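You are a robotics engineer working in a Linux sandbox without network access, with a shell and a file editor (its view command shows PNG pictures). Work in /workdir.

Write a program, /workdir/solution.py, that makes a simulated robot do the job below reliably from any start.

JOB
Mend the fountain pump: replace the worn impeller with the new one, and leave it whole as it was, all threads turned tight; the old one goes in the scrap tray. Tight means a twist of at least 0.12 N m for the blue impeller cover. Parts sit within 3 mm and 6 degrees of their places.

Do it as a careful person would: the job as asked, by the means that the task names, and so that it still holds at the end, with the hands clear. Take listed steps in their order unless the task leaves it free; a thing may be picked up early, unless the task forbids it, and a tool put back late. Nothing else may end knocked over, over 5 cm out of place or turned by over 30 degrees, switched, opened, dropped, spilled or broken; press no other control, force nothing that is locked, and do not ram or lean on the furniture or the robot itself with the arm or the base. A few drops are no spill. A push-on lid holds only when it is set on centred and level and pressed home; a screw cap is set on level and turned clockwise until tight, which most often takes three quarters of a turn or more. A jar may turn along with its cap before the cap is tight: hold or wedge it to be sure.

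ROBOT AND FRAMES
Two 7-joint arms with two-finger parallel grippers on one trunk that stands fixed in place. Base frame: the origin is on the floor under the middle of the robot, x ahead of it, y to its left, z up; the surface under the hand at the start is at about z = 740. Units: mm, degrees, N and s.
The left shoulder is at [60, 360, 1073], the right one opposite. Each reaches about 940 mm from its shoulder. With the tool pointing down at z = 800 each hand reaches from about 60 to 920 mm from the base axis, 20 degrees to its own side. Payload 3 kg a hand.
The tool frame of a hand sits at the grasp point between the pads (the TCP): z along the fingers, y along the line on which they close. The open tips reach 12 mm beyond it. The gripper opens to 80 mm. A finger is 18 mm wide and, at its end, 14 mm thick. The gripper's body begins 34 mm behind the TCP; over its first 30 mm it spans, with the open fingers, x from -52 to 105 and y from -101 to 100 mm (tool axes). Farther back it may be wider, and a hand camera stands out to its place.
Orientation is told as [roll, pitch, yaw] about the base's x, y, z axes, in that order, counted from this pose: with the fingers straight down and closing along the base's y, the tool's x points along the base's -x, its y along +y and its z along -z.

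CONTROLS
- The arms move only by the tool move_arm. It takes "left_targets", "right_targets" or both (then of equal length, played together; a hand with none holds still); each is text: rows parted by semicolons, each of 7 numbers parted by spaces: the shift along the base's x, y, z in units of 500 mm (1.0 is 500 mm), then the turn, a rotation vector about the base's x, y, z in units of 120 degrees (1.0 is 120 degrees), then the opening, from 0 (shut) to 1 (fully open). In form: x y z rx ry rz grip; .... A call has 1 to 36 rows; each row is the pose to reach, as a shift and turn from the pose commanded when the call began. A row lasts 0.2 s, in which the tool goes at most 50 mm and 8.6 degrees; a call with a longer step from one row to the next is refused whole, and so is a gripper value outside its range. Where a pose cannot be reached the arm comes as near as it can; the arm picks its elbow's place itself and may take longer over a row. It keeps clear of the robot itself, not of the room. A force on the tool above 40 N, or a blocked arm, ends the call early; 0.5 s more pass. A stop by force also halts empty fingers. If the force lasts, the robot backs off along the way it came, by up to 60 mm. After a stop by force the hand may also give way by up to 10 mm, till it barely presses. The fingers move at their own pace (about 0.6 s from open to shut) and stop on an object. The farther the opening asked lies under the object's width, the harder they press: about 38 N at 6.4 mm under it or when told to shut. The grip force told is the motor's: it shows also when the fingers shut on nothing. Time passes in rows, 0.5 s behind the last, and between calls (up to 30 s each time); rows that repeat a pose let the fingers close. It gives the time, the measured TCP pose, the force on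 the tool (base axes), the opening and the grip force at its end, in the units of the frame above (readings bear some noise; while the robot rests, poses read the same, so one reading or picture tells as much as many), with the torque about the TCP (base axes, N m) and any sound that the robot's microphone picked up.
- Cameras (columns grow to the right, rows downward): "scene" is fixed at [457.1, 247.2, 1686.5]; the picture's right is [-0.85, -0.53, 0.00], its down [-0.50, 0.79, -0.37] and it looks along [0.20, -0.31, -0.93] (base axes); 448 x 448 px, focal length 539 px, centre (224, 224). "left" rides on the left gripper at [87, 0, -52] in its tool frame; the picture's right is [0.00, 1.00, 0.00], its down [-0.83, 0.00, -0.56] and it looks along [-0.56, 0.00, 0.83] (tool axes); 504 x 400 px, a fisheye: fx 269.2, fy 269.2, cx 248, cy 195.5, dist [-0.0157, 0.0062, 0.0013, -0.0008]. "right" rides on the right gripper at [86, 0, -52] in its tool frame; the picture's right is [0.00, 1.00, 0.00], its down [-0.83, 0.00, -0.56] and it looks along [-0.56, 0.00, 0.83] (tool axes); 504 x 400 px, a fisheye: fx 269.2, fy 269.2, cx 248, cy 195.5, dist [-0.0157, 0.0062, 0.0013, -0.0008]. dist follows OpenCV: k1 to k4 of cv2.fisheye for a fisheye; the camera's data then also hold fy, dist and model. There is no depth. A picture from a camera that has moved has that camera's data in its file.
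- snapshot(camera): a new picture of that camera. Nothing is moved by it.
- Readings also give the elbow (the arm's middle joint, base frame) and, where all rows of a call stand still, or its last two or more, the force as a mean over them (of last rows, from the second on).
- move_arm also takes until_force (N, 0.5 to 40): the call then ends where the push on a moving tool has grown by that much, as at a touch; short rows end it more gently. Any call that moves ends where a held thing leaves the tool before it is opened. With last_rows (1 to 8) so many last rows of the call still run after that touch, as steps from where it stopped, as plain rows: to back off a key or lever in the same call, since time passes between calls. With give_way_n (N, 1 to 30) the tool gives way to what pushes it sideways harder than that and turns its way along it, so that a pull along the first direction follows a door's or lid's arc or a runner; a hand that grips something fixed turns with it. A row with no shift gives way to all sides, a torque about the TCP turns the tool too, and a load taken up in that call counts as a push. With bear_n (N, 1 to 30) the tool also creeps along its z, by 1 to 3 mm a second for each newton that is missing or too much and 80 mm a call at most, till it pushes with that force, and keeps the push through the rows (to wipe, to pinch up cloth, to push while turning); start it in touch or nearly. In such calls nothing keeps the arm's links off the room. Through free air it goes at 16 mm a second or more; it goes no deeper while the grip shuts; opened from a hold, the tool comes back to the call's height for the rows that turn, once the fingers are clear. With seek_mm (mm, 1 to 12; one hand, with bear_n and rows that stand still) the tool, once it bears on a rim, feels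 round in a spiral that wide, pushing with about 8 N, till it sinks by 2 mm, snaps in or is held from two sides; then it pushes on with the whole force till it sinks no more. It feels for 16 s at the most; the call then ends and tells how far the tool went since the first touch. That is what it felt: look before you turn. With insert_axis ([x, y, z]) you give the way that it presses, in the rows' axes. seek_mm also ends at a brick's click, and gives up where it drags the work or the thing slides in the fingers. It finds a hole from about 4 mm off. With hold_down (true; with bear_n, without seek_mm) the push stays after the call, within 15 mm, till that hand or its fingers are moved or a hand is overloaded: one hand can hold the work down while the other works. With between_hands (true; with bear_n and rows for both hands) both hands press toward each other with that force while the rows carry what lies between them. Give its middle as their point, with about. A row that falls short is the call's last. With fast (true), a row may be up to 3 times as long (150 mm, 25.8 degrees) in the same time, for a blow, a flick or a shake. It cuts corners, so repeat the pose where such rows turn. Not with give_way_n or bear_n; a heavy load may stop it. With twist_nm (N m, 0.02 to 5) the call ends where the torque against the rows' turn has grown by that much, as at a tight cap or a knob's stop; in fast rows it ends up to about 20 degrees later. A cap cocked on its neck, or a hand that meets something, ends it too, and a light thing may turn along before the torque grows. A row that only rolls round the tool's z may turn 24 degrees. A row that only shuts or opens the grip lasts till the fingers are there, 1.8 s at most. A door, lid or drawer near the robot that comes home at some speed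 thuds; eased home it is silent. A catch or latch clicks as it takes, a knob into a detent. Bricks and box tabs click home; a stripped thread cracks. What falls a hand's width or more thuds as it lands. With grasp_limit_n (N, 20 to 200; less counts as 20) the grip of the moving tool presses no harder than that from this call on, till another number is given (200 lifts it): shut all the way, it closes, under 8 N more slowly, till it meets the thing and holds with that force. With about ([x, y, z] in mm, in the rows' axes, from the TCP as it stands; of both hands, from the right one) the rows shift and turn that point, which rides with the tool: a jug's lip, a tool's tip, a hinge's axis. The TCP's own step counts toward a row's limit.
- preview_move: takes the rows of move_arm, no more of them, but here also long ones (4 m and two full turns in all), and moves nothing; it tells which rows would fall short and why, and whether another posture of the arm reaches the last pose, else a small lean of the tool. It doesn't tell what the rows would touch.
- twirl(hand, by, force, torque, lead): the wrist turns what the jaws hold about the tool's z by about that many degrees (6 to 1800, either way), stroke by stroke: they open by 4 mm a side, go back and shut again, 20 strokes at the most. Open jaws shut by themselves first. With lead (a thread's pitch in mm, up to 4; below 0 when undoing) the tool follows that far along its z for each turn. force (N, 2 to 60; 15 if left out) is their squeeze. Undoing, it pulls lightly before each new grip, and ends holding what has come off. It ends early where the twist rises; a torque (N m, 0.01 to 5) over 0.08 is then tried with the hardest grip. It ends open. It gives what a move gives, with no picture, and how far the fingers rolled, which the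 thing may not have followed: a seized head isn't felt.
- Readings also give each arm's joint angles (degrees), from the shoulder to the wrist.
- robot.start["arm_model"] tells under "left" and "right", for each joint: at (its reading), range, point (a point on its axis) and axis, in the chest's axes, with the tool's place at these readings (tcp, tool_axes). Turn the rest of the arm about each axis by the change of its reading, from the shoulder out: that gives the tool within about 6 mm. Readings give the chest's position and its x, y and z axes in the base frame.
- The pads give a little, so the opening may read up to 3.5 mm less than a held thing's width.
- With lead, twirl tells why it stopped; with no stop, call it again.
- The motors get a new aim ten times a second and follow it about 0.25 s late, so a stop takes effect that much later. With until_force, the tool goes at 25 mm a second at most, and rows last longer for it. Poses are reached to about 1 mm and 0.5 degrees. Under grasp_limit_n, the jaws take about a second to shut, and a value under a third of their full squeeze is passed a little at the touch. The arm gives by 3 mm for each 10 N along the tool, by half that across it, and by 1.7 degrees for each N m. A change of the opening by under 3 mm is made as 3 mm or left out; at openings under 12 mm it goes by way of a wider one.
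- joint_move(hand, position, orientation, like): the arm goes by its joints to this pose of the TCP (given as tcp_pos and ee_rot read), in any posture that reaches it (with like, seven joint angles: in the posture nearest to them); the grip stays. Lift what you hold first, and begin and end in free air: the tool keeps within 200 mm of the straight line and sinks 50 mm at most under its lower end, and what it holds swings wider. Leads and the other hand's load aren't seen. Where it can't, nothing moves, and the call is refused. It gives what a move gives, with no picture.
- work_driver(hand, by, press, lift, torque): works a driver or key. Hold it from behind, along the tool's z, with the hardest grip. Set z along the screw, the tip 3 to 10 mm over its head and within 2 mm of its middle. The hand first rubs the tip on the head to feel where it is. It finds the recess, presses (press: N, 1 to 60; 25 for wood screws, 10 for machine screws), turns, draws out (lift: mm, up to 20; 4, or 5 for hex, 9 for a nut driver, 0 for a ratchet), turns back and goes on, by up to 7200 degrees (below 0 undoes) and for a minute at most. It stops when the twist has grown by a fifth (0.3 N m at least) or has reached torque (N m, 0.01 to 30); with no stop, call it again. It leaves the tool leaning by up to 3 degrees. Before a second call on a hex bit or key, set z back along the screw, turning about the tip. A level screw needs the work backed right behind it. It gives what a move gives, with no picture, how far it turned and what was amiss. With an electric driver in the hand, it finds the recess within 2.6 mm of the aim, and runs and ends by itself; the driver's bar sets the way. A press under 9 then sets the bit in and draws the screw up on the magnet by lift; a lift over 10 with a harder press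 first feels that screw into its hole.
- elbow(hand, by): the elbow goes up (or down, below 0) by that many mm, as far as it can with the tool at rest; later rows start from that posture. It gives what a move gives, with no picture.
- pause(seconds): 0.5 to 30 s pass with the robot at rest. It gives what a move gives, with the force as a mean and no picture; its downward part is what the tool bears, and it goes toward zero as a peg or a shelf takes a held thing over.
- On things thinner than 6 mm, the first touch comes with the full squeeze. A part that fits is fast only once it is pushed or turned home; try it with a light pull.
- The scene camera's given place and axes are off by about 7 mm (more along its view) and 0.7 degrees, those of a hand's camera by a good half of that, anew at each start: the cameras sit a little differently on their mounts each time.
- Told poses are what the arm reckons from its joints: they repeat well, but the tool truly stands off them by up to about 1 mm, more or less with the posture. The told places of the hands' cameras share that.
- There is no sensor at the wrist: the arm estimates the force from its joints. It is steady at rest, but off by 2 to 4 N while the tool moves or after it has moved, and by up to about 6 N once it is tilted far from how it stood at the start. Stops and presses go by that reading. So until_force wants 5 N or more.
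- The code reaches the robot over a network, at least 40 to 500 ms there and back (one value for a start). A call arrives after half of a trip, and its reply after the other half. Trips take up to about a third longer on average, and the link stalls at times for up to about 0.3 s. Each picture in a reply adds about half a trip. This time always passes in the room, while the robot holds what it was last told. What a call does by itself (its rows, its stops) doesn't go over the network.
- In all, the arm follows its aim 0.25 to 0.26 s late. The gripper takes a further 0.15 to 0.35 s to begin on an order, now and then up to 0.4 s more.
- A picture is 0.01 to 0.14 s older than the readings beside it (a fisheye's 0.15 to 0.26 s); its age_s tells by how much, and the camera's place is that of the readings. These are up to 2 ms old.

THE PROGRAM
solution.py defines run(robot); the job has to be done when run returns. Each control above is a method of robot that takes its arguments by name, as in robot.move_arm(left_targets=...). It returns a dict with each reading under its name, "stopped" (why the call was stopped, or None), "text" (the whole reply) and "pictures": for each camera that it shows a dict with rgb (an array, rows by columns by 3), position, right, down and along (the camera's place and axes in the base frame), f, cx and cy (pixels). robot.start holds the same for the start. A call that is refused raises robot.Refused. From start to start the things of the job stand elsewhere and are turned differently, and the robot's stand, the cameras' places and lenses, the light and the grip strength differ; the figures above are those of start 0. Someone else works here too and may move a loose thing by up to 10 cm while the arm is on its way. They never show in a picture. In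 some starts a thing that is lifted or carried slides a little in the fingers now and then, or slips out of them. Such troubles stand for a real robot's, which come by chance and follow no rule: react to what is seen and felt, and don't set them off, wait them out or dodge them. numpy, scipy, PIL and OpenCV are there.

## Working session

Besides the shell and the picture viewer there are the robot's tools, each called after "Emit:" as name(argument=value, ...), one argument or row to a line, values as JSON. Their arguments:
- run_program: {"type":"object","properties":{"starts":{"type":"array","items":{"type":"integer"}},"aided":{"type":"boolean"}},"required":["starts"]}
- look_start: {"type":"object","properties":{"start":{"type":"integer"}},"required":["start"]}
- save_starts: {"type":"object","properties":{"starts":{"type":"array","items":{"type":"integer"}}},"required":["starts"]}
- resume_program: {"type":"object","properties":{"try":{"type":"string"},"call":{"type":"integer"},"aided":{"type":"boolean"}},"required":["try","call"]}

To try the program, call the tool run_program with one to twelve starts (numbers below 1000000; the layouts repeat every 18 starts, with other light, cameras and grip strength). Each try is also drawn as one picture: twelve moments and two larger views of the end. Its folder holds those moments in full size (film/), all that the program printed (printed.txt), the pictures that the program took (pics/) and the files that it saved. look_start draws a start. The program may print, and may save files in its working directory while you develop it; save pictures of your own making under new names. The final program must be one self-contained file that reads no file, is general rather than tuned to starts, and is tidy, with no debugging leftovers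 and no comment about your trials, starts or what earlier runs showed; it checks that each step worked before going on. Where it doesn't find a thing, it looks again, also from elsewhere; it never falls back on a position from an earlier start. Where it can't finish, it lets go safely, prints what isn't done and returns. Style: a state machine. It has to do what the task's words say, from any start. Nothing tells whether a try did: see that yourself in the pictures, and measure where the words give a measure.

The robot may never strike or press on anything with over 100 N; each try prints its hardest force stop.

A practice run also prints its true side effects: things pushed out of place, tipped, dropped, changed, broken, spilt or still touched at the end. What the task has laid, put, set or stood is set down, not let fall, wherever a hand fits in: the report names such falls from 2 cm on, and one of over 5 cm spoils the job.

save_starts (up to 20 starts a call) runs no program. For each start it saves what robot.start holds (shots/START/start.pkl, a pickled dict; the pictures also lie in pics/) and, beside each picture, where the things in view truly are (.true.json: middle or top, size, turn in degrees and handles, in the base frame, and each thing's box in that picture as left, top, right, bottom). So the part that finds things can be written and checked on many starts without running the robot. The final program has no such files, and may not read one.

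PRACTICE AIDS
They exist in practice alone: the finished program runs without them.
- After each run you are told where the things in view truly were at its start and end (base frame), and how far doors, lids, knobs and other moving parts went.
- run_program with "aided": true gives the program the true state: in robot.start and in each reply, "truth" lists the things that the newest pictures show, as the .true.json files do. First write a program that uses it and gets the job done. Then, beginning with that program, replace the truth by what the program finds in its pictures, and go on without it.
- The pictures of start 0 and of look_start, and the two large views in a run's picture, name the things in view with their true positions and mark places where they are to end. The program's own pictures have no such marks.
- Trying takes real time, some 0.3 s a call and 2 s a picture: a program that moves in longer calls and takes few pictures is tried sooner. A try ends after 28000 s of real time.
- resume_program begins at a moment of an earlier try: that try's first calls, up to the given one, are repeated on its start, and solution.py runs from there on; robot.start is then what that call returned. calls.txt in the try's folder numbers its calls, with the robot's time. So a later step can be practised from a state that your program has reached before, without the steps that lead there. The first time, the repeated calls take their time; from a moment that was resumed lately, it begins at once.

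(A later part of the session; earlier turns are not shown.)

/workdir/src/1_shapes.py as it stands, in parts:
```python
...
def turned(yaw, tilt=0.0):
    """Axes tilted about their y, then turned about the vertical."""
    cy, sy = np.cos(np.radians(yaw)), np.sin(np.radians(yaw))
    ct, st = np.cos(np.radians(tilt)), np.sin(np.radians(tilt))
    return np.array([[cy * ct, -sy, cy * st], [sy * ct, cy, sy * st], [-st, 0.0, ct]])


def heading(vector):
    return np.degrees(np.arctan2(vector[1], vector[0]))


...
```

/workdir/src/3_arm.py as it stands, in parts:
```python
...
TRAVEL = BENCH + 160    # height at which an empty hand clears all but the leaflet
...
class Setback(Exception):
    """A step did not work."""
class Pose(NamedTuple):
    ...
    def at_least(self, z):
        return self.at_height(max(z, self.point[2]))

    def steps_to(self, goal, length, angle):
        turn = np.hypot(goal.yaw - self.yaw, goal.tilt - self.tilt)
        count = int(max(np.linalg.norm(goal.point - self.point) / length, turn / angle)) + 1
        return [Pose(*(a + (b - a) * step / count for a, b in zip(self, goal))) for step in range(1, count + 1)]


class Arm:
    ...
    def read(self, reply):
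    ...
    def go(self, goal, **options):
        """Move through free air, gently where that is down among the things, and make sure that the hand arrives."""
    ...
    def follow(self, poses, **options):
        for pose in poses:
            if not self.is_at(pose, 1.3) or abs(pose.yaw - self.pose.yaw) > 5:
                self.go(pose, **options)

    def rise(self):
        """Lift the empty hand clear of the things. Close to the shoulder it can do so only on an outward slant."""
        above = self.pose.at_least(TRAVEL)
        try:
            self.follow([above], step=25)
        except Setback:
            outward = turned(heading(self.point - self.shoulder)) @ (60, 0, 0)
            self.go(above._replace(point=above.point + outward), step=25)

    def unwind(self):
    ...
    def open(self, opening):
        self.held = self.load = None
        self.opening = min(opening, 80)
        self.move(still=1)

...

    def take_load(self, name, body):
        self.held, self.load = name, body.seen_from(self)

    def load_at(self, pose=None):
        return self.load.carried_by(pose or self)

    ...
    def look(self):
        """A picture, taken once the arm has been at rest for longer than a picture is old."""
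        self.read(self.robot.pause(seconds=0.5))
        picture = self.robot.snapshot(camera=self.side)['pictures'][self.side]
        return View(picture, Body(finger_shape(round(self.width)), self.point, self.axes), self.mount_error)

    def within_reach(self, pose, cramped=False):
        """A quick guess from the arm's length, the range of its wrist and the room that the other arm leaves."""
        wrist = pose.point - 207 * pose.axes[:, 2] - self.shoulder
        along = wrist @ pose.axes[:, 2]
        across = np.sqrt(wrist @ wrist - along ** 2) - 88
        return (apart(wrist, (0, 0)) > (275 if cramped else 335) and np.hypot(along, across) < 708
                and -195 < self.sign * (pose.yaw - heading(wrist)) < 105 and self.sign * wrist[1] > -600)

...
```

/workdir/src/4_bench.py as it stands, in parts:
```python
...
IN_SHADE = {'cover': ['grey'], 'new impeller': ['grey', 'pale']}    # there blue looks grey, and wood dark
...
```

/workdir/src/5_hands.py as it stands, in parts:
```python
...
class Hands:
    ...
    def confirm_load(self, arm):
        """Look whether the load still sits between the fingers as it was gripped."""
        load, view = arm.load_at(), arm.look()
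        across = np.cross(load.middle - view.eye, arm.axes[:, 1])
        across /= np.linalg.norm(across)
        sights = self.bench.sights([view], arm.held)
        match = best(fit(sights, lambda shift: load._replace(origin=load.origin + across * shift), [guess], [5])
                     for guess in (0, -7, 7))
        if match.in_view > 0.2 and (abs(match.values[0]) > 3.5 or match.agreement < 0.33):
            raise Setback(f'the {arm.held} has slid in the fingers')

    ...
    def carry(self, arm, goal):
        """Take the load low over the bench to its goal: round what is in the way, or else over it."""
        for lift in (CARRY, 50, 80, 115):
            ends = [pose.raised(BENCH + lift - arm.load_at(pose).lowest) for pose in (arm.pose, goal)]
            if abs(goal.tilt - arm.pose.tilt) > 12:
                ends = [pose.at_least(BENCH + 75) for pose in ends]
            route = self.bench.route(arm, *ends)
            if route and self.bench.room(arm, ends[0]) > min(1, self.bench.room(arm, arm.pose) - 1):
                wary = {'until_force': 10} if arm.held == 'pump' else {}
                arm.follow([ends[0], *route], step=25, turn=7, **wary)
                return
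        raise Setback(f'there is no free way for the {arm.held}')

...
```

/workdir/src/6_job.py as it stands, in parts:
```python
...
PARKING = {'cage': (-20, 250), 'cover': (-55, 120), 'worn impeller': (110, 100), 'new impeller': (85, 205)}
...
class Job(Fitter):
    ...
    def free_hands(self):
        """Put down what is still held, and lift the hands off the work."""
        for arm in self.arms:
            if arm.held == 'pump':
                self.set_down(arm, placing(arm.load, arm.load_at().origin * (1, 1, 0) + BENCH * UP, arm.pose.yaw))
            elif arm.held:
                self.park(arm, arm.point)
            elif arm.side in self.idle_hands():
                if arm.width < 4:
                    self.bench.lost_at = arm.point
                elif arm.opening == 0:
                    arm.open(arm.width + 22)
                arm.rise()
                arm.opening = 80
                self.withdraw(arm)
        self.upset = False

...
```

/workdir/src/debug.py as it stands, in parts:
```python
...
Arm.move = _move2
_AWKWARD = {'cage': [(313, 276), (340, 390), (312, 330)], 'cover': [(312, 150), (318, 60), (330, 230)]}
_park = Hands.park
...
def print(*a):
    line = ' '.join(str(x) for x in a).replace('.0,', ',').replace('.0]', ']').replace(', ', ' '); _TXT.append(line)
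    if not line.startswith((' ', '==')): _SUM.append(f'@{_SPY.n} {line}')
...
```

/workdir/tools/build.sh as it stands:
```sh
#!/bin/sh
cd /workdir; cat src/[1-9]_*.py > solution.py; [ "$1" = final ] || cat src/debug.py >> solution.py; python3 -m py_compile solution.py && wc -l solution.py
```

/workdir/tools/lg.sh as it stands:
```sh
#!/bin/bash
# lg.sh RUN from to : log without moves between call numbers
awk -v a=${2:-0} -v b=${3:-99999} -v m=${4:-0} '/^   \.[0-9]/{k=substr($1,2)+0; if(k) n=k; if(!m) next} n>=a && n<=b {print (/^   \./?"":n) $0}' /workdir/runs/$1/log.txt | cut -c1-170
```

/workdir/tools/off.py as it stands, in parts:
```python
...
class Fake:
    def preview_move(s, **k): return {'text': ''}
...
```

```bash
cd /workdir && tools/lg.sh 036_start4 62 80 1 | cut -c1-130; sed -n 66,72p runs/036_start4/calls.txt; cp solution.py /tmp/sol_keep.py; cat > solution.py <<'EOF'
import numpy as np
def run(robot):
    s = robot.start
    print(s['left_tcp_pos'], s['left_ee_rot'], s['left_joint angles'], s['left_elbow'])
    print([j['range'] for j in s['arm_model']['left']['joints']] if 'arm_model' in s and 'joints' in s['arm_model']['left'] else list(s))
    for d in [(0,0,40,0,0,0),(0,0,100,0,0,0),(60,0,100,0,0,0),(60,0,40,0,0,0),(60,0,0,0,0,0),(0,0,100,0,0,45),(0,0,100,0,0,-45),(0,0,100,20,0,0),(0,0,100,-20,0,0),(0,0,100,0,20,0),(0,0,100,0,-20,0),(0,0,0,0,15,0)]:
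        rows = '; '.join(' '.join(f'{v:.4f}' for v in (*(np.array(d[:3]) / 500 * k / 5), *(np.array(d[3:]) / 120 * k / 5), 1)) for k in range(1, 6))
        print(d, robot.preview_move(left_targets=rows)['text'][:330].replace('\n', ' '))
EOF
```

```text
   .62 t105 l 4r [477.3 131.8 876] [0 0 -89.9] w58.0 F[0.4 -0.6 -0.1] T-0.15   
   .63 t110 l 10r [477.5 131.6 785.5] [0 0 -89.9] w58.0 F[0 -0.7 2] T0.02 until_force=12  
   .64 t113 l 12r [339.8 389.9 785.4] [0 -0.5 -90.1] w58.0 F[-0.2 -0.1 1.3] T0.02   
64  put cage [340. 390. 768.] yaw -90 tilt 0
   .65 t116 l 10r [339.5 389.9 767.7] [0 -0.5 -90] w58.0 F[-0.1 -0.5 3.2] T0.1 until_force=6 the force on the tool changed by as m
   .66 t117 l 3r [339.2 389.9 767.7] [0 -0.3 -90.1] w58.0 F[1.2 0.6 0.2] T-0.01 until_force=6 the force on the tool changed by as 
   .67 t119 l 2r [339.4 389.9 767.7] [0 -0.3 -90.1] w80.0 F[1.08 -0.47 1.19] T-0.03   
   .68 t120 l 4r [339.5 389.9 795.9] [0 -0.2 -90.1] w80.0 F[1.7 -0.2 -1.9] T-0.17   
   .69 t121 l 2r [339.4 389.9 797.2] [0 -0.3 -90.1] w80.0 F[1 -0.5 -0.5] T-0.1   
69  elbow left [-42.   4.  27. 174. -28.   3. -77.] None
   .71 t123 l 2r [339.5 389.9 797.2] [0 -0.3 -90.1] w80.0 F[0.9 -0.5 -0.6] T-0.11   
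71take_off_cage: the left hand did not get to its pose
71== free_hands
   .72 t124 l 5r [339.6 389.9 797.2] [0 -0.3 -90.1] w80.0 F[1 -0.5 -0.5] T-0.1   
   .73 t124 l 5r [339.6 389.9 797.2] [0 -0.3 -90.1] w80.0 F[1 -0.6 -0.5] T-0.11   
73  elbow left [-42.   4.  27. 174. -28.   3. -77.] None
   .75 t126 l 5r [339.6 389.9 797.2] [0 -0.3 -90.1] w80.0 F[0.9 -0.4 -0.5] T-0.1   
   .76 t127 l 5r [339.5 389.9 797.2] [0 -0.3 -90.1] w80.0 F[1 -0.4 -0.6] T-0.08   
   .77 t128 l 5r [339.6 389.9 797.2] [0 -0.3 -90.1] w80.0 F[0.9 -0.4 -0.6] T-0.09   
77  elbow left [-42.   4.  27. 174. -28.   3. -77.] None
   .79 t129 l 5r [339.5 389.9 797.2] [0 -0.3 -90.1] w80.0 F[1 -0.5 -0.5] T-0.09   
79free_hands: the left hand did not get to its pose
79== free_hands
   .80 t130 l 5r [339.6 389.9 797.2] [0 -0.3 -90.1] w80.0 F[1 -0.5 -0.5] T-0.1   
66 112.9 s move_arm
67 115.9 s move_arm
68 117.0 s move_arm
69 118.8 s move_arm
70 120.1 s move_arm
71 121.0 s move_arm
72 121.9 s elbow
```

Emit:
resume_program(
  try="036_start4",
  call=69,
)

```text
start 4: the program ran to its end; ended at 120 s after 12 calls; force stops 0; side effects: fp body is still touched; picture: runs/037_start4/film.png
truly, at the start (base frame, mm): fountain pump middle [731.0, 115.0, 784.0], turned -114.0 degrees; new impeller middle [870.0, 254.0, 773.0], turned -125.0 degrees; blue impeller cover middle [740.0, 136.0, 810.0], turned -114.0 degrees; grey strainer cage middle [740.0, 136.0, 819.0], turned -114.0 degrees; scrap tray top [710.0, -135.0, 744.0], turned -90.0 degrees; scrap tray middle [710.0, -135.0, 757.0], turned -90.0 degrees; leaflet middle [930.0, -15.0, 873.0], turned -85.0 degrees
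truly, at the end (base frame, mm): fountain pump middle [479.0, 19.0, 784.0], turned -89.0 degrees; new impeller middle [870.0, 254.0, 773.0], turned -125.0 degrees; blue impeller cover middle [478.0, 42.0, 810.0], turned -89.0 degrees; grey strainer cage middle [339.0, 390.0, 761.0], turned -90.0 degrees; worn impeller middle [478.0, 42.0, 799.0], turned -89.0 degrees; scrap tray top [710.0, -135.0, 744.0], turned -90.0 degrees; scrap tray middle [710.0, -135.0, 757.0], turned -90.0 degrees; leaflet middle [930.0, -15.0, 873.0], turned -85.0 degrees
[339.6, 390.0, 767.8] [0.0, -0.3, -90.1] [-4.9, 12.5, -8.6, 172.3, -25.2, -5.1, -78.3] [206.0, 385.0, 1363.9]
['stopped', 'text', 't', 'left_tcp_pos', 'left_ee_rot', 'left_contact_force', 'left_mean force', 'left_torque', 'left_grip_width', 'left_grip_force', 'left_joint angles', 'left_elbow', 'right_tcp_pos', 'right_ee_rot', 'right_contact_force', 'right_mean force', 'right_torque', 'right_grip_width', 'right_grip_force', 'right_joint angles', 'right_elbow', "left joints allow a turn about the tool's z of", 'chest position', 'chest axes', 'pictures', 'arm_model']
(0, 0, 40, 0, 0, 0) left hand would fall short: row 4, 5 (row 4: joint 4 at its end (1 is at the shoulder); short by 4.0 mm and 0.0 degrees; another posture of the arm reaches the last pose)
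(0, 0, 100, 0, 0, 0) left hand would fall short: row 2, 3, 4, 5 (row 2: the arm would meet the robot's body; short by 14.0 mm and 0.0 degrees; another posture of the arm reaches the last pose)
(60, 0, 100, 0, 0, 0) every row is in reach
(60, 0, 40, 0, 0, 0) every row is in reach
(60, 0, 0, 0, 0, 0) every row is in reach
(0, 0, 100, 0, 0, 45) every row is in reach
(0, 0, 100, 0, 0, -45) every row is in reach
(0, 0, 100, 20, 0, 0) every row is in reach
(0, 0, 100, -20, 0, 0) every row is in reach
(0, 0, 100, 0, 20, 0) every row is in reach
(0, 0, 100, 0, -20, 0) every row is in reach
(0, 0, 0, 0, 15, 0) every row is in reach
```

```bash
cd /workdir && cat > solution.py <<'EOF'
import numpy as np
def rows_of(d, n=5):
    return '; '.join(' '.join(f'{v:.4f}' for v in (*(np.array(d[:3]) / 500 * k / n), *(np.array(d[3:]) / 120 * k / n), 1)) for k in range(1, n + 1))
def run(robot):
    s = robot.start
    print(s['left_tcp_pos'], s['left_ee_rot'], s['left_joint angles'], s['left_elbow'])
    for d in [(0,0,100,0,0,0),(60,6,103,0,0,0),(60,0,40,0,0,0),(60,0,0,0,0,0),(0,0,-20,0,0,0),(0,0,100,0,0,45),(0,0,100,20,0,0),(0,0,100,0,-20,0),(0,0,0,0,-15,0)]:
        print(d, robot.preview_move(left_targets=rows_of(d))['text'][:200].replace('\n', ' '))
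    r = robot.move_arm(left_targets=rows_of((60,6,103,0,0,0)))
    print(r['text'][:700])
    r = robot.move_arm(left_targets=rows_of((0,0,0,0,-15,0)))
    print(r['text'][:300])
EOF
```

```text
(no output)
```

Emit:
resume_program(
  try="036_start4",
  call=77,
)

```text
start 4: the program ran to its end; ended at 130 s after 11 calls; force stops 0; side effects: fp body is still touched; picture: runs/038_start4/film.png
truly, at the start (base frame, mm): fountain pump middle [731.0, 115.0, 784.0], turned -114.0 degrees; new impeller middle [870.0, 254.0, 773.0], turned -125.0 degrees; blue impeller cover middle [740.0, 136.0, 810.0], turned -114.0 degrees; grey strainer cage middle [740.0, 136.0, 819.0], turned -114.0 degrees; scrap tray top [710.0, -135.0, 744.0], turned -90.0 degrees; scrap tray middle [710.0, -135.0, 757.0], turned -90.0 degrees; leaflet middle [930.0, -15.0, 873.0], turned -85.0 degrees
truly, at the end (base frame, mm): fountain pump middle [479.0, 19.0, 784.0], turned -89.0 degrees; new impeller middle [870.0, 254.0, 773.0], turned -125.0 degrees; blue impeller cover middle [479.0, 41.0, 810.0], turned -89.0 degrees; grey strainer cage middle [339.0, 390.0, 761.0], turned -90.0 degrees; worn impeller middle [479.0, 42.0, 799.0], turned -89.0 degrees; scrap tray top [710.0, -135.0, 744.0], turned -90.0 degrees; scrap tray middle [710.0, -135.0, 757.0], turned -90.0 degrees; leaflet middle [930.0, -15.0, 873.0], turned -85.0 degrees
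[339.8, 390.1, 796.9] [0.0, -0.3, -90.1] [-42.4, 3.7, 27.1, 174.1, -28.4, 3.0, -77.0] [154.9, 396.0, 1384.1]
(0, 0, 100, 0, 0, 0) left hand would fall short: row 1, 2, 3, 4, 5 (row 1: joint 4 at its end (1 is at the shoulder); short by 20.0 mm and 0.0 degrees; another posture of the arm reaches the last pose)
(60, 6, 103, 0, 0, 0) left hand would fall short: row 1, 2, 3, 4, 5 (row 1: joint 4 at its end (1 is at the shoulder); short by 24.0 mm and 0.0 degrees; another posture of the arm reaches the last pose)
(60, 0, 40, 0, 0, 0) every row is in reach
(60, 0, 0, 0, 0, 0) every row is in reach
(0, 0, -20, 0, 0, 0) every row is in reach
(0, 0, 100, 0, 0, 45) left hand would fall short: row 1, 2, 3, 4, 5 (row 1: the arm would meet the robot's body; short by 20.0 mm and 8.0 degrees; another posture of the arm reaches the last pose)
(0, 0, 100, 20, 0, 0) left hand would fall short: row 1, 2, 3, 4, 5 (row 1: joint 4 at its end (1 is at the shoulder); short by 20.0 mm and 4.0 degrees; another posture of the arm reaches the last pose)
(0, 0, 100, 0, -20, 0) left hand would fall short: row 1, 2, 3, 4, 5 (row 1: joint 4 at its end (1 is at the shoulder); short by 20.0 mm and 4.0 degrees; another posture of the arm reaches the last pose)
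(0, 0, 0, 0, -15, 0) every row is in reach
t: 127.6
left_tcp_pos: [339.8, 390.1, 796.9]
left_ee_rot: [0.0, -0.3, -90.1]
left_contact_force: [0.9, -0.5, -0.6]
left_torque: [0.21, -0.1, -0.09]
left_grip_width: 80.0
left_grip_force: 0.1
left_joint angles: [-42.4, 3.7, 27.1, 174.1, -28.4, 3.0, -77.0]
left_elbow: [154.9, 396.0, 1384.1]
left hand out of reach, approached as far as the arm can: row 1 (row 1: joint 4 at its end (1 is at the shoulder); short by 24.0 mm and 0.0 degrees)
right_tcp_pos: [479.4, -17.3, 781.2]
right_ee_rot: [0.0, 70.5, -89.1]
right_contact_force: [2.5, -3.5, 1.3]
right_torque: [-0.2, 0.08, 0.23]
right_grip_width: 58.0
right_grip_force: 40.3
right_joint angles: [10.1, 37.5, 13.6, 127.8, 102.9, 58.2, 13.9]
right_elb
t: 129.7
left_tcp_pos: [339.5, 390.0, 797.0]
left_ee_rot: [15.2, -0.3, -90.0]
left_contact_force: [0.5, 0.1, 1.2]
left_torque: [0.1, -0.15, 0.03]
left_grip_width: 80.0
left_grip_force: 0.0
left_joint angles: [-56.8, 12.5, 36.1, 158.2, -150.6, 2.7, 38.3]
left_elbow: [174.0, 445.0, 1367.1]
right_tcp_p
```

```bash
cd /workdir && python3 - <<'EOF'
def sub(path, old, new):
    s = open(path).read()
    assert s.count(old) == 1, (path, old, s.count(old))
    open(path, 'w').write(s.replace(old, new))
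sub('src/3_arm.py', '''        """Lift the empty hand clear of the things. Close to the shoulder it can do so only on an outward slant."""
        above = self.pose.at_least(TRAVEL)
        try:
            self.follow([above], step=25)
        except Setback:
            outward = turned(heading(self.point - self.shoulder)) @ (60, 0, 0)
            self.go(above._replace(point=above.point + outward), step=25)
''', '''        """Lift the empty hand clear of the things. Close to the shoulder it has to go outward first."""
        try:
            self.follow([self.pose.at_least(TRAVEL)], step=25)
        except Setback:
            outward = self.pose._replace(point=self.point + turned(heading(self.point - self.shoulder)) @ (50, 0, 15))
            self.follow([outward, outward.at_least(TRAVEL)], step=10, until_force=12)
''')
sub('src/3_arm.py', '(275 if cramped else 335)', '(295 if cramped else 335)')
EOF
tools/build.sh && python3 -c "import solution"; tools/lg.sh 036_start2004 18 36 1 | cut -c1-150; grep -n "40\.\|over\|limit" runs/036_start8/log.txt | grep -v "as much as" | grep "force on\|block" | cut -c1-170
```

```text
1784 solution.py
   .18 t31 l 1r [679.5 148.1 891.3] [-0.1 0 -105] w79.9 F[-0.4 1.1 0.6] T0.08 until_force=12  
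18  see pump v[4] q0.80/0.80 n1  err [-0.8 -0.1  0. ] yaw -0 tilt 0/0 true [663 135 784]
   .21 t33 l 1r [679.3 149.6 891.3] [-0.2 0 -105] w79.9 F[-0.5 1.1 0.4] T0.1   
   .22 t36 l 11r [680 150.2 848.6] [-0.2 0 -105] w79.9 F[-0.4 0.5 0.2] T0.07 until_force=8  
22  see pump v[5] q0.82/0.82 n1  err [-0.7 -1.   0. ] yaw -0 tilt 0/0 true [663 135 784]
   .25 t38 l 1r [679.3 149.3 848.7] [-0.2 0 -105] w79.9 F[0 0.6 -0.1] T-0.04   
   .26 t40 l 6r [679.5 149.2 826.3] [-0.2 0 -105] w79.9 F[-0.4 -0.1 0.4] T0.13 until_force=8  
   .27 t41 l 3r [680.1 149.1 826.3] [-0.3 0.1 -104.9] w57.7 F[0.38 -0.19 0.13] T0.08   
   .28 t42 l 2r [679.5 149.2 842.8] [-0.1 0 -104.9] w57.4 F[-3.9 2.1 4.4] T0.02   
   .29 t44 l 1r [679.4 149.5 842.7] [0.1 -0.1 -104.9] w57.0 F[-1.8 1.5 -0.3] T0.06 until_force=10  
   .30 t46 l 10r [643.1 129.4 842.7] [0.2 0 -95.5] w57.0 F[-1.7 0.1 -3.2] T-0.05 until_force=10 the force on the tool changed by as much as wa 
30bring_pump: the left hand did not get to its pose
30== free_hands
30  put pump [643.4 129.2 826.6] yaw -96 tilt 0
   .31 t47 l 11r [644 130 842.8] [0 0.1 -95] w57.0 F[-0.2 1.2 -4.8] T0.02 until_force=6 the force on the tool changed by as much as wa 
   .32 t48 l 11r [644 130.1 842.8] [0 0.2 -95.1] w57.0 F[-0.3 1 -5] T0.01 until_force=6 the force on the tool changed by as much as wa 
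   .33 t50 l 2r [644 130 842.9] [0.1 0.2 -95.1] w79.9 F[-0.34 1.03 -0.69] T0.0   
   .34 t51 l 4r [644 130.4 908] [0 0.2 -95.1] w79.9 F[-0.9 0 -1.6] T-0.18   
34  see pump v[6] q0.79/0.79 n1  err [-1.   0.2  0. ] yaw 1 tilt 0/0 true [629 115 784]
34== bring_pump
34  pick pump left [642.8 132.  826. ] yaw -105 tilt 0 body yaw -131 tilt 0
373:   .397 t691 r 3r [588.7 137.9 799.4] [-0.2 -0.2 0] w11.8 F[-1.29 1.07 1.96] T-0.02  the force on the tool passed its limit at 40 N 
```

Emit:
run_program(
  starts=[4,13,10,0],
  aided=true,
)

```text
start 4: the program ran to its end; ended at 851 s after 534 calls; force stops 0; side effects: none; picture: runs/039_start4/film.png
truly, at the start (base frame, mm): fountain pump middle [731.0, 115.0, 784.0], turned -114.0 degrees; new impeller middle [870.0, 254.0, 773.0], turned -125.0 degrees; blue impeller cover middle [740.0, 136.0, 810.0], turned -114.0 degrees; grey strainer cage middle [740.0, 136.0, 819.0], turned -114.0 degrees; scrap tray top [710.0, -135.0, 744.0], turned -90.0 degrees; scrap tray middle [710.0, -135.0, 757.0], turned -90.0 degrees; leaflet middle [930.0, -15.0, 873.0], turned -85.0 degrees
truly, at the end (base frame, mm): fountain pump middle [730.0, 115.0, 784.0], turned -117.0 degrees; blue impeller cover middle [741.0, 135.0, 810.0], turned -180.0 degrees; grey strainer cage middle [741.0, 135.0, 819.0], turned -118.0 degrees; worn impeller middle [712.0, -137.0, 777.0], turned -94.0 degrees; scrap tray top [710.0, -135.0, 744.0], turned -90.0 degrees
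@27 bring_pump: the left hand did not get to its pose
@47 bring_pump: the left hand did not get to its pose
@104 take_off_cage: the left hand did not get to its pose
@160 TEST parked cover [318.   60.  756.5]
@199 put_in_new: the new impeller slipped out of the fingers
@255 put_in_new: the new impeller does not go in
@309 put_on_cover: the cover does not rest where or how it was believed to
@510 The pump is mended.

start 13: the program ran to its end; ended at 224 s after 180 calls; force stops 0; side effects: none; picture: runs/039_start13/film.png
truly, at the start (base frame, mm): fountain pump middle [664.0, -14.0, 784.0], turned -89.0 degrees; new impeller middle [651.0, 80.0, 773.0], turned -51.0 degrees; blue impeller cover middle [663.0, 9.0, 810.0], turned -89.0 degrees; grey strainer cage middle [663.0, 9.0, 819.0], turned -89.0 degrees; scrap tray top [710.0, -235.0, 744.0], turned -90.0 degrees; scrap tray middle [710.0, -235.0, 757.0], turned -90.0 degrees; leaflet middle [890.0, 75.0, 873.0], turned -93.0 degrees
truly, at the end (base frame, mm): fountain pump middle [480.0, 17.0, 784.0], turned -90.0 degrees; new impeller middle [651.0, 80.0, 773.0], turned -51.0 degrees; blue impeller cover middle [480.0, 40.0, 810.0], turned -90.0 degrees; grey strainer cage middle [313.0, 277.0, 761.0], turned -89.0 degrees; worn impeller middle [479.0, 40.0, 799.0], turned -90.0 degrees; scrap tray top [710.0, -235.0, 744.0], turned -90.0 degrees; scrap tray middle [710.0, -235.0, 757.0], turned -90.0 degrees
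@70 take_off_cage: the left hand did not get to its pose
@78 free_hands: the left hand did not get to its pose
@86 free_hands: the left hand did not get to its pose
@94 free_hands: the left hand did not get to its pose
@102 free_hands: the left hand did not get to its pose
@110 free_hands: the left hand did not get to its pose
@118 free_hands: the left hand did not get to its pose
@126 free_hands: the left hand did not get to its pose
@134 free_hands: the left hand did not get to its pose
@142 free_hands: the left hand did not get to its pose
@150 free_hands: the left hand did not get to its pose
@158 free_hands: the left hand did not get to its pose
@166 free_hands: the left hand did not get to its pose
@178 Not done: fitting the new impeller snapping the cage on scrapping the worn impeller putting the pump back the last look

start 10: the program ran to its end; ended at 203 s after 180 calls; force stops 0; side effects: none; picture: runs/039_start10/film.png
truly, at the start (base frame, mm): fountain pump middle [584.0, 68.0, 784.0], turned -120.0 degrees; new impeller middle [699.0, 59.0, 773.0], turned 147.0 degrees; blue impeller cover middle [595.0, 87.0, 810.0], turned -120.0 degrees; grey strainer cage middle [595.0, 87.0, 819.0], turned -120.0 degrees; scrap tray top [710.0, -235.0, 744.0], turned -90.0 degrees; scrap tray middle [710.0, -235.0, 757.0], turned -90.0 degrees
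truly, at the end (base frame, mm): fountain pump middle [477.0, 15.0, 784.0], turned -90.0 degrees; new impeller middle [699.0, 59.0, 773.0], turned 147.0 degrees; blue impeller cover middle [477.0, 37.0, 810.0], turned -90.0 degrees; grey strainer cage middle [311.0, 331.0, 761.0], turned -90.0 degrees; worn impeller middle [478.0, 38.0, 799.0], turned -90.0 degrees; scrap tray top [710.0, -235.0, 744.0], turned -90.0 degrees; scrap tray middle [710.0, -235.0, 757.0], turned -90.0 degrees
@70 take_off_cage: the left hand did not get to its pose
@78 free_hands: the left hand did not get to its pose
@86 free_hands: the left hand did not get to its pose
@94 free_hands: the left hand did not get to its pose
@102 free_hands: the left hand did not get to its pose
@110 free_hands: the left hand did not get to its pose
@118 free_hands: the left hand did not get to its pose
@126 free_hands: the left hand did not get to its pose
@134 free_hands: the left hand did not get to its pose
@142 free_hands: the left hand did not get to its pose
@150 free_hands: the left hand did not get to its pose
@158 free_hands: the left hand did not get to its pose
@166 free_hands: the left hand did not get to its pose
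@178 Not done: fitting the new impeller snapping the cage on scrapping the worn impeller putting the pump back the last look

start 0: the program ran to its end; ended at 208 s after 183 calls; force stops 0; side effects: none; picture: runs/039_start0/film.png
truly, at the start (base frame, mm): fountain pump middle [624.0, 87.0, 784.0], turned -93.0 degrees; new impeller middle [717.0, 59.0, 773.0], turned -88.0 degrees; blue impeller cover middle [625.0, 109.0, 810.0], turned -93.0 degrees; grey strainer cage middle [625.0, 109.0, 819.0], turned -93.0 degrees; scrap tray top [655.0, -156.0, 744.0], turned -77.0 degrees; scrap tray middle [655.0, -156.0, 757.0], turned -77.0 degrees; leaflet middle [938.0, -19.0, 873.0], turned -91.0 degrees
truly, at the end (base frame, mm): fountain pump middle [454.0, 17.0, 784.0], turned -90.0 degrees; new impeller middle [717.0, 59.0, 773.0], turned -88.0 degrees; blue impeller cover middle [454.0, 39.0, 810.0], turned -90.0 degrees; grey strainer cage middle [312.0, 330.0, 761.0], turned -90.0 degrees; worn impeller middle [454.0, 39.0, 799.0], turned -90.0 degrees; scrap tray top [655.0, -156.0, 744.0], turned -77.0 degrees; scrap tray middle [655.0, -156.0, 757.0], turned -77.0 degrees
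@73 take_off_cage: the left hand did not get to its pose
@81 free_hands: the left hand did not get to its pose
@89 free_hands: the left hand did not get to its pose
@97 free_hands: the left hand did not get to its pose
@105 free_hands: the left hand did not get to its pose
@113 free_hands: the left hand did not get to its pose
@121 free_hands: the left hand did not get to its pose
@129 free_hands: the left hand did not get to its pose
@137 free_hands: the left hand did not get to its pose
@145 free_hands: the left hand did not get to its pose
@153 free_hands: the left hand did not get to its pose
@161 free_hands: the left hand did not get to its pose
@169 free_hands: the left hand did not get to its pose
@181 Not done: fitting the new impeller snapping the cage on scrapping the worn impeller putting the pump back the last look
```

```bash
cd /workdir && tools/lg.sh 039_start4 23 50 1 | grep -v "see\|pick\| r " | cut -c1-125; echo; tools/lg.sh 039_start13 66 78 1 | cut -c1-125;  tools/lg.sh 039_start10 66 78 1 | cut -c1-125 | grep "elbow\|\.7[5-8]"
```

```text
   .24 t38 l 6r [740 135 825.7] [0 0 -89.9] w80.0 F[1.7 -1.2 1.9] T0.04 until_force=8  
   .25 t39 l 3r [739.9 135.1 825.8] [0.1 0 -89.8] w57.4 F[1.6 -1.35 1.89] T0.04   
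   .26 t40 l 2r [740.7 135 839.6] [0.1 0.1 -89.9] w57.4 F[0.7 0.5 -7.9] T-0.27   
   .27 t43 l 12r [700.3 120.5 844.3] [0.3 -0.2 -85.9] w56.4 F[0.2 -1.4 -4.9] T-0.13 until_force=10 the force on the tool chan
27bring_pump: the left hand did not get to its pose
27== free_hands
27  put pump [700.8 120.2 825.9] yaw -86 tilt 0
   .28 t44 l 12r [701.2 120.8 844] [0.1 -0.1 -85.9] w56.4 F[0.8 -0.4 -4.5] T-0.09 until_force=6 the force on the tool changed
   .29 t46 l 12r [701.3 120.7 844] [-0.1 0.1 -85.9] w56.4 F[-0.2 0 -4.5] T-0.1 until_force=6 the force on the tool changed by
   .30 t46 l 2r [700.5 120.2 844.5] [0.3 0 -85.9] w79.4 F[1.1 0.5 1.1] T-0.21   
   .31 t48 l 4r [700 120.6 908.7] [0.2 0 -85.9] w79.4 F[0 -0.3 0] T-0.07   
31== bring_pump
   .34 t50 l 1r [700.1 120.4 908.5] [0.3 0 -85.9] w79.4 F[0.5 -0.6 0.27] T-0.06   
   .35 t51 l 1r [701 124 900.1] [0.2 -0.4 -90] w79.4 F[0.2 -0.3 2.1] T-0.06   
   .36 t52 l 1r [701 124.6 891.4] [0.2 -0.3 -89.9] w79.4 F[0.7 -0.2 2.2] T-0.03 until_force=12  
   .39 t56 l 11r [701 124.7 847.8] [0.2 -0.3 -89.9] w79.4 F[1 -0.1 1.3] T-0.08 until_force=8  
   .42 t58 l 1r [701.7 123.6 847.5] [0.2 -0.3 -89.9] w79.4 F[-0.2 0.3 0.4] T-0.05   
   .43 t60 l 6r [702 123.7 826.2] [0.2 -0.3 -89.9] w79.4 F[0.7 0.1 1.8] T-0.02 until_force=8  
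   .44 t62 l 3r [702.5 123.8 826.2] [0.1 -0.3 -89.8] w57.4 F[1.79 -0.08 1.9] T0.01   
   .45 t64 l 2r [702.3 122.9 842.9] [0.4 -0.4 -89.8] w56.7 F[3.2 -0.8 1.1] T-0.1   
   .46 t65 l 1r [702.3 123 842.9] [0.4 -0.4 -89.8] w56.7 F[3.2 -0.7 1.2] T-0.09 until_force=10  
   .47 t72 l 10r [546.4 65.1 842.6] [0 -0.4 -73.2] w56.7 F[-0.5 0.8 2.4] T-0.07 until_force=10 the force on the tool changed 
47bring_pump: the left hand did not get to its pose
47== free_hands
47  put pump [546.4  65.  826.3] yaw -73 tilt -0
   .48 t73 l 11r [546.5 65.5 842.7] [-0.1 -0.3 -73.2] w56.7 F[2.2 1 -3.2] T0.0 until_force=6 the force on the tool changed by
   .49 t74 l 2r [546.9 64.8 842.6] [0.4 -0.4 -73.3] w79.7 F[1.3 -0.5 0.1] T0.02   
   .50 t76 l 4r [546.5 65.1 907.5] [0.4 -0.4 -73.3] w79.7 F[0.4 -0.7 -2.1] T-0.28   
50== bring_pump

   .66 t117 l 2r [312.9 276.4 767.4] [-0.1 -0.1 -89.7] w80.2 F[-0.4 0.4 1.1] T-0.13   
   .67 t118 l 4r [312.9 275.9 792.8] [0.1 0.2 -89.8] w80.2 F[-0.8 0.5 -0.5] T-0.1   
   .68 t119 l 2r [312.7 275.9 792.7] [0 0.1 -89.8] w80.2 F[-1.1 0.4 -0.5] T-0.1   
68  elbow left [-18.   5.  22. 174. -51.   2. -36.] None
   .70 t121 l 2r [312.8 275.9 792.7] [0 0.1 -89.8] w80.2 F[-1 0.2 -0.4] T-0.1   
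70take_off_cage: the left hand did not get to its pose
70== free_hands
   .71 t122 l 5r [312.8 275.9 792.7] [0 0.1 -89.7] w80.2 F[-1.1 0.4 -0.5] T-0.11   
   .72 t123 l 5r [312.8 275.9 792.7] [0 0.1 -89.8] w80.2 F[-1.2 0.3 -0.4] T-0.11   
72  elbow left [-18.   5.  22. 174. -51.   2. -36.] None
   .74 t125 l 5r [312.8 275.9 792.7] [0 0.1 -89.8] w80.2 F[-1.1 0.3 -0.5] T-0.11   
   .75 t126 l 6r [312.8 275.9 792.7] [0 0.1 -89.8] w80.2 F[-1.1 0.5 -0.6] T-0.1 until_force=12  
   .76 t126 l 6r [312.8 275.9 792.7] [0 0.1 -89.8] w80.2 F[-1.2 0.5 -0.6] T-0.1 until_force=12  
76  elbow left [-18.   5.  22. 174. -51.   2. -36.] None
   .78 t128 l 6r [312.8 275.9 792.7] [0 0.1 -89.8] w80.2 F[-1.2 0.5 -0.6] T-0.12 until_force=12  
78free_hands: the left hand did not get to its pose
78== free_hands
68  elbow left [-27.   6.  14. 174. -63.   1. -40.] None
72  elbow left [-27.   6.  15. 174. -61.   1. -41.] None
   .75 t116 l 6r [312.6 331.6 790] [0 -0.5 -90.1] w80.1 F[1.5 -2.1 0.9] T0.1 until_force=12  
   .76 t117 l 6r [312.6 331.7 790.2] [0 -0.5 -90.1] w80.1 F[1.4 -1.3 0.7] T0.1 until_force=12  
76  elbow left [-27.   6.  15. 174. -60.   1. -42.] None
   .78 t119 l 6r [312.5 331.7 790.2] [0 -0.5 -90.1] w80.1 F[1.4 -1.4 0.8] T0.11 until_force=12  
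```

```bash
cd /workdir && cat > tools/pumpw.py <<'EOF'
import glob, re, numpy as np
rows = []
for p in sorted(glob.glob('/workdir/runs/0[23][0-9]_*/log.txt')):
    side = None
    for l in open(p).read().split('\n'):
        if l.startswith('  pick'):
            side = l.split()[2][0] if l.startswith('  pick pump') else None; seq = []
        if side and (l.startswith('  put') or l.startswith('==')):
            k = [i for i, s in enumerate(seq) if s[0] == 3 and s[1] < 62]
            if k and len(seq) > k[0] + 1:
                s = seq[k[0]:]; rows.append((p.split('/')[-2], s[0][1] - s[1][1], s[1][2], max(s[0][1] - x[1] for x in s), max(x[2] for x in s[1:]), l.startswith('==')))
            side = None
        m = re.match(r'   \.(\d+) t\d+ (\w) (\d+)r \[(.*?)\] \[.*?\] w([\d.]+) F\[(.*?)\]', l)
        if m and side == m[2]: seq.append((int(m[3]), float(m[5]), float(m[6].split()[2])))
ok = np.array([r[1:5] for r in rows if not r[5]])
print(len(ok), 'normal: drop at lift', ok[:, 0].min().round(2), ok[:, 0].max().round(2), 'F at lift', np.sort(ok[:, 1])[-5:], 'max drop', np.sort(ok[:, 2])[-6:].round(2), 'max F', np.sort(ok[:, 3])[-6:])
for r in rows:
    if r[5] or r[3] > 0.25: print(r[0], np.round(r[1:5], 2), r[5])
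EOF
python3 tools/pumpw.py; tools/lg.sh 039_start4 238 262 1 | cut -c1-150
```

```text
85 normal: drop at lift 0.0 0.0 F at lift [-4.9 -4.9 -4.7 -4.6 -3.6] max drop [0.  0.1 0.2 0.2 0.4 0.4] max F [-4.4 -4.4 -4.4 -3.9 -3.7 -3.6]
025_start10 [ 0.  -6.6  1.1  3. ] True
025_start13 [ 0.  -5.2  0.8 -1.5] True
025_start4 [ 0.  -5.7  1.  -4.6] True
028_start26 [ 0.  -5.2  0.4 -4.4] False
029_start33 [ 0.  -5.5  0.4 -5.5] False
034_start2004 [ 0.7 -0.1  0.7  0.2] True
036_start2004 [0.3 4.4 0.7 4.4] True
039_start4 [ 0.  -7.9  1.  -4.9] True
039_start4 [0.7 1.1 0.7 2.4] True
   .240 t389 l 1r [563 245.6 864.3] [-0.4 -0.1 -60.1] w45.9 F[1.1 1.5 1.3] T0.01   
   .241 t392 l 11r [562.5 244.9 821.4] [-0.4 -0.1 -60.1] w45.9 F[1.4 -0.9 2.7] T-0.06 until_force=8  
241  see new impeller v[34] q0.71/0.71 n3  err [0.2 0.1 0. ] tilt 0/0 true [563 245 773]
   .244 t395 l 6r [563 244.9 799.9] [-0.4 -0.1 -60.1] w45.9 F[0.9 0 1.7] T-0.04 until_force=8  
   .245 t397 l 3r [563 244.9 800.1] [-0.3 -0.1 -60.1] w11.8 F[1.25 0.28 2.46] T-0.02   
   .246 t398 l 2r [562.8 245.1 813.1] [-0.4 -0.2 -60.1] w11.8 F[1.3 -0.4 -0.9] T-0.22   
   .247 t400 l 6r [472.2 144.4 814.7] [0 -0.1 -90] w11.2 F[0.2 1.1 2.4] T0.05   
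   .248 t401 l 4r [472 144.9 890.5] [-0.1 -0.2 -89.8] w11.2 F[1.3 0.5 -0.7] T-0.24   
248  load new impeller v35 a0.28 s0.09 d[4.5] model err [-4.9 -6.5 14.2] tilt 0/14 true [477 151 849]
   .251 t405 l 6r [477.4 39.5 890.9] [-0.1 -0.2 -89.9] w11.2 F[0.4 0.9 -0.1] T-0.13   
   .252 t406 l 2r [477.4 39.7 891] [-0.1 -0.2 -89.9] w11.2 F[0.4 0.9 0] T-0.13   
   .253 t407 l 30r [477.5 39.4 885.1] [-0.1 -0.2 -89.9] w11.2 F[1.3 -0.1 2.8] T0.0 until_force=6 the force on the tool changed by as much as wa 
   .254 t409 l 28r [477.9 39.1 885] [-0.1 -0.2 -89.9] w11.2 F[1.3 -0.5 2.2] T-0.08 until_force=6 the force on the tool changed by as much as wa 
   .255 t426 l 2r [478.2 34.3 882] [0.1 -0.1 -89.7] w11.2 F[0.86 -1.47 7.91] T-0.03 bear_n=8 seek_mm=6 insert_axis=[0 0 -1]  ['the left tool went sinc
255put_in_new: the new impeller does not go in
255== free_hands
   .256 t427 l 1r [477.8 35.4 889.6] [0 0 -89.6] w11.2 F[1.2 1.8 -1.3] T0.0   
   .257 t428 l 4r [476.5 130.9 889.5] [0 -0.1 -89.7] w11.2 F[0.4 -0.2 1.3] T-0.06   
   .258 t433 l 8r [477.6 130.8 813] [0 0.1 -89.6] w11.2 F[0.8 -0.8 2.7] T-0.02 until_force=12  
   .259 t434 l 1r [478.3 135.4 813.2] [0 -0.1 -89.6] w11.2 F[-0.4 -1.6 4.3] T-0.07   
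259  put new impeller [477.9 134.3 800.1] yaw -90 tilt -0
   .260 t435 l 10r [478.4 135.4 813.1] [-0.1 0 -89.6] w11.2 F[1.9 0 0.4] T-0.08 until_force=6 the force on the tool changed by as much as wa 
   .261 t437 l 2r [478.5 135.4 813] [0 0 -89.6] w34.1 F[1.9 0 0.9] T-0.09   
   .262 t438 l 4r [478.3 135.7 877.8] [-0.1 0 -89.6] w34.1 F[0.8 0.3 -0.2] T-0.08   
262  see new impeller v[36] q0.68/0.68 n3  err [0.8 0.2 0. ] tilt 0/0 true [477 152 773]
262== put_in_new
```

```bash
cd /workdir && cat > tools/partw.py <<'EOF'
import glob, re, numpy as np, collections
rows = collections.defaultdict(list)
for p in sorted(glob.glob('/workdir/runs/0[23][0-9]_*/log.txt')):
    side = None
    for l in open(p).read().split('\n'):
        if l.startswith('  pick'): side = l.split('[')[0].split()[-1][0]; seq = []
        m = re.match(r'  load (.*) v\d+ a([\d.]+) s([\d.]+) d\[(.*?)\] model err \[(.*?)\] tilt (\d+)/(\d+)', l)
        if m and side and 'STALE' not in l:
            k = [i for i in range(1, len(seq)) if seq[i][0] == 3 and seq[i][1] < seq[i - 1][1] - 8]
            if k:
                e = np.array(m[5].split(), float); caught = float(m[3]) > .2 and (abs(float(m[4])) > 3.5 or float(m[2]) < .33)
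                rows[m[1]].append((round(seq[k[0]][1] - seq[-1][1], 1), round(np.linalg.norm(e), 1), abs(int(m[6]) - int(m[7])), caught, p.split('/')[-2]))
            side = None
        m = re.match(r'   \.(\d+) t\d+ (\w) (\d+)r \[(.*?)\] \[.*?\] w([\d.]+) F\[(.*?)\]', l)
        if m and side == m[2]: seq.append((int(m[3]), float(m[5])))
for n, r in rows.items():
    good = [x for x in r if x[1] < 4 and x[2] < 4]
    print(n, 'in place:', len(good), 'drops', collections.Counter(x[0] for x in good), 'false alarms', sum(x[3] for x in good))
    for x in r:
        if x not in good: print('    off', x)
EOF
python3 tools/partw.py
```

```text
new impeller in place: 40 drops Counter({0.0: 36, 0.3: 2, 0.2: 1, 0.4: 1}) false alarms 0
    off (0.3, np.float64(7.2), 0, True, '029_start140')
    off (0.4, np.float64(13.1), 7, True, '029_start34')
    off (0.4, np.float64(14.9), 9, True, '029_start36')
    off (0.6, np.float64(16.4), 14, False, '039_start4')
cover in place: 42 drops Counter({0.0: 42}) false alarms 0
cage in place: 41 drops Counter({0.0: 41}) false alarms 0
    off (2.2, np.float64(20.7), 0, True, '029_start31')
worn impeller in place: 30 drops Counter({0.0: 22, 0.3: 4, 0.2: 2, 0.4: 2}) false alarms 0
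    off (0.0, np.float64(14.0), 0, True, '026_start23')
    off (0.4, np.float64(20.8), 21, True, '029_start35')
```

```bash
cd /workdir && python3 - <<'EOF'
def sub(path, old, new):
    s = open(path).read()
    assert s.count(old) == 1, (path, old, s.count(old))
    open(path, 'w').write(s.replace(old, new))
sub('src/3_arm.py', '''    def rise(self):''', '''    def follow_warily(self, poses):
        """Carry a heavy load in short legs, so that it isn't dragged far if it slides down onto the bench."""
        for pose in poses:
            for leg in self.pose.steps_to(pose, 40, 14):
                self.confirm_grip()
                self.follow([leg], step=25, turn=7, until_force=10)

    def rise(self):''')
sub('src/3_arm.py', '''    def take_load(self, name, body):''', '''    def confirm_grip(self):
        """The fingers close a little further once a load has slid down to their tips."""
        if self.width < self.gripped_width - 0.55:
            raise Setback(f'the {self.held} has slid in the fingers')

    def take_load(self, name, body):''')
sub('src/5_hands.py', '''                wary = {'until_force': 10} if arm.held == 'pump' else {}
                arm.follow([ends[0], *route], step=25, turn=7, **wary)
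                return
''', '''                if arm.held == 'pump':
                    arm.follow_warily([ends[0], *route])
                else:
                    arm.follow([ends[0], *route], step=25, turn=7)
                return
''')
sub('src/5_hands.py', '''        load, view = arm.load_at(), arm.look()
''', '''        arm.confirm_grip()
        load, view = arm.load_at(), arm.look()
''')
sub('src/debug.py', "_AWKWARD = {'cage': [(313, 276), (340, 390), (312, 330)], 'cover': [(312, 150), (318, 60), (330, 230)]}", "_AWKWARD = {}")
EOF
tools/lg.sh 036_start8 388 404 1 | cut -c1-160; grep -h "passed its limit" runs/0[23]*/log.txt | cut -c1-120; grep -h "  load new" runs/02[89]*/log.txt runs/03*/log.txt | awk '{print $6}' | sort | tr '\n' ' '
```

```text
   .388 t676 r 2r [477.5 -22.9 899.5] [0 70.8 -92.2] w45.9 F[-2.6 2.6 1.1] T-0.12   
   .389 t680 r 15r [588.9 138.6 900.6] [-0.3 -0.3 0.3] w45.9 F[-0.2 -0.3 0.2] T0.02   
   .390 t682 r 4r [589.2 138.5 865] [-0.2 -0.2 0] w45.9 F[-0.8 0.5 1.5] T0.08 until_force=12  
390  see worn impeller v[56] q0.81/0.81 n1  err [-0.9  0.5  0. ] tilt 0/0 true [589 138 773]
   .393 t686 r 11r [588.7 138.4 821.5] [-0.2 -0.2 0] w45.9 F[-0.7 1.1 1.1] T0.05 until_force=8  
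393  see worn impeller v[57] q0.73/0.73 n1  err [-0.7  0.2  0. ] tilt 0/0 true [589 138 773]
   .396 t690 r 6r [588.7 138.1 799.7] [-0.2 -0.2 0] w45.9 F[-1.1 1.4 0.9] T-0.02 until_force=8  
   .397 t691 r 3r [588.7 137.9 799.4] [-0.2 -0.2 0] w11.8 F[-1.29 1.07 1.96] T-0.02  the force on the tool passed its limit at 40 N 
   .398 t692 r 2r [588.6 137.9 814] [-0.2 -0.2 0] w11.5 F[-1.2 0.7 -1.1] T-0.03   
   .399 t694 r 5r [675.3 50.7 813.5] [-0.2 -0.2 0.1] w11.5 F[-0.8 1.6 -0.6] T-0.09   
   .400 t696 r 8r [600.2 -135.1 813.9] [-0.2 -0.2 0] w11.5 F[-1 2.1 -1.6] T-0.01   
   .401 t697 r 2r [599.6 -134.8 851.5] [-0.2 -0.2 0] w11.5 F[-0.7 1 -0.4] T-0.07   
401  load worn impeller v58 a0.52 s0.60 d[-2.1] model err [-0.7 -0.7  3.1] tilt 0/0 true [600 -134 822]
   .404 t700 r 5r [710.5 -135 851.5] [-0.2 -0.2 0] w11.5 F[-0.7 1.6 -0.9] T-0.06   
404  see tray v[59] q0.61/0.61 n1  err [0.8 0.9 0. ] tilt 0/0 true [710 -135 757]
404  put worn impeller [ 709.9 -134.9  803.4] yaw 0 tilt -0
   .107 t176 l 4r [480.3 129.7 776.2] [-0.5 0.1 -43.9] w44.0 F[0.5 -0.6 0.5] T0.05  the force on the tool passed its lim
   .108 t178 l 1r [479.9 128.1 776] [0 0.1 -44] w24.3 F[0.3 1 4] T-0.17  the force on the tool passed its limit at 45 N 
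   .176 t296 l 3r [522.9 231.3 800.1] [0.1 0.1 -60.1] w11.8 F[-1.71 0.54 2.84] T-0.15  the force on the tool passed its 
   .334 t640 r 3r [590 139.7 800.4] [0 0.2 0] w11.8 F[-1.08 0.02 0.07] T0.03  the force on the tool passed its limit at 
   .142 t263 l 1r [312.5 149.2 752.3] [-0.1 0 -90.4] w46.8 F[-1.8 0.2 0] T-0.02 until_force=6 the force on the tool pass
   .397 t691 r 3r [588.7 137.9 799.4] [-0.2 -0.2 0] w11.8 F[-1.29 1.07 1.96] T-0.02  the force on the tool passed its li
s0.02 s0.04 s0.09 s0.20 s0.22 s0.27 s0.27 s0.29 s0.30 s0.30 s0.30 s0.31 s0.32 s0.32 s0.33 s0.34 s0.34 s0.34 s0.34 s0.34 s0.35 s0.38 s0.38 s0.39 s0.39 s0.39 s0.40 s0.40 s0.41 s0.43 s0.46 
```

```bash
cd /workdir && tools/build.sh && python3 -c "import solution" && awk 'length > 120 {print FILENAME": "FNR}' src/[1-9]*.py; cp -r src bak/src_040
```

```text
1799 solution.py
```

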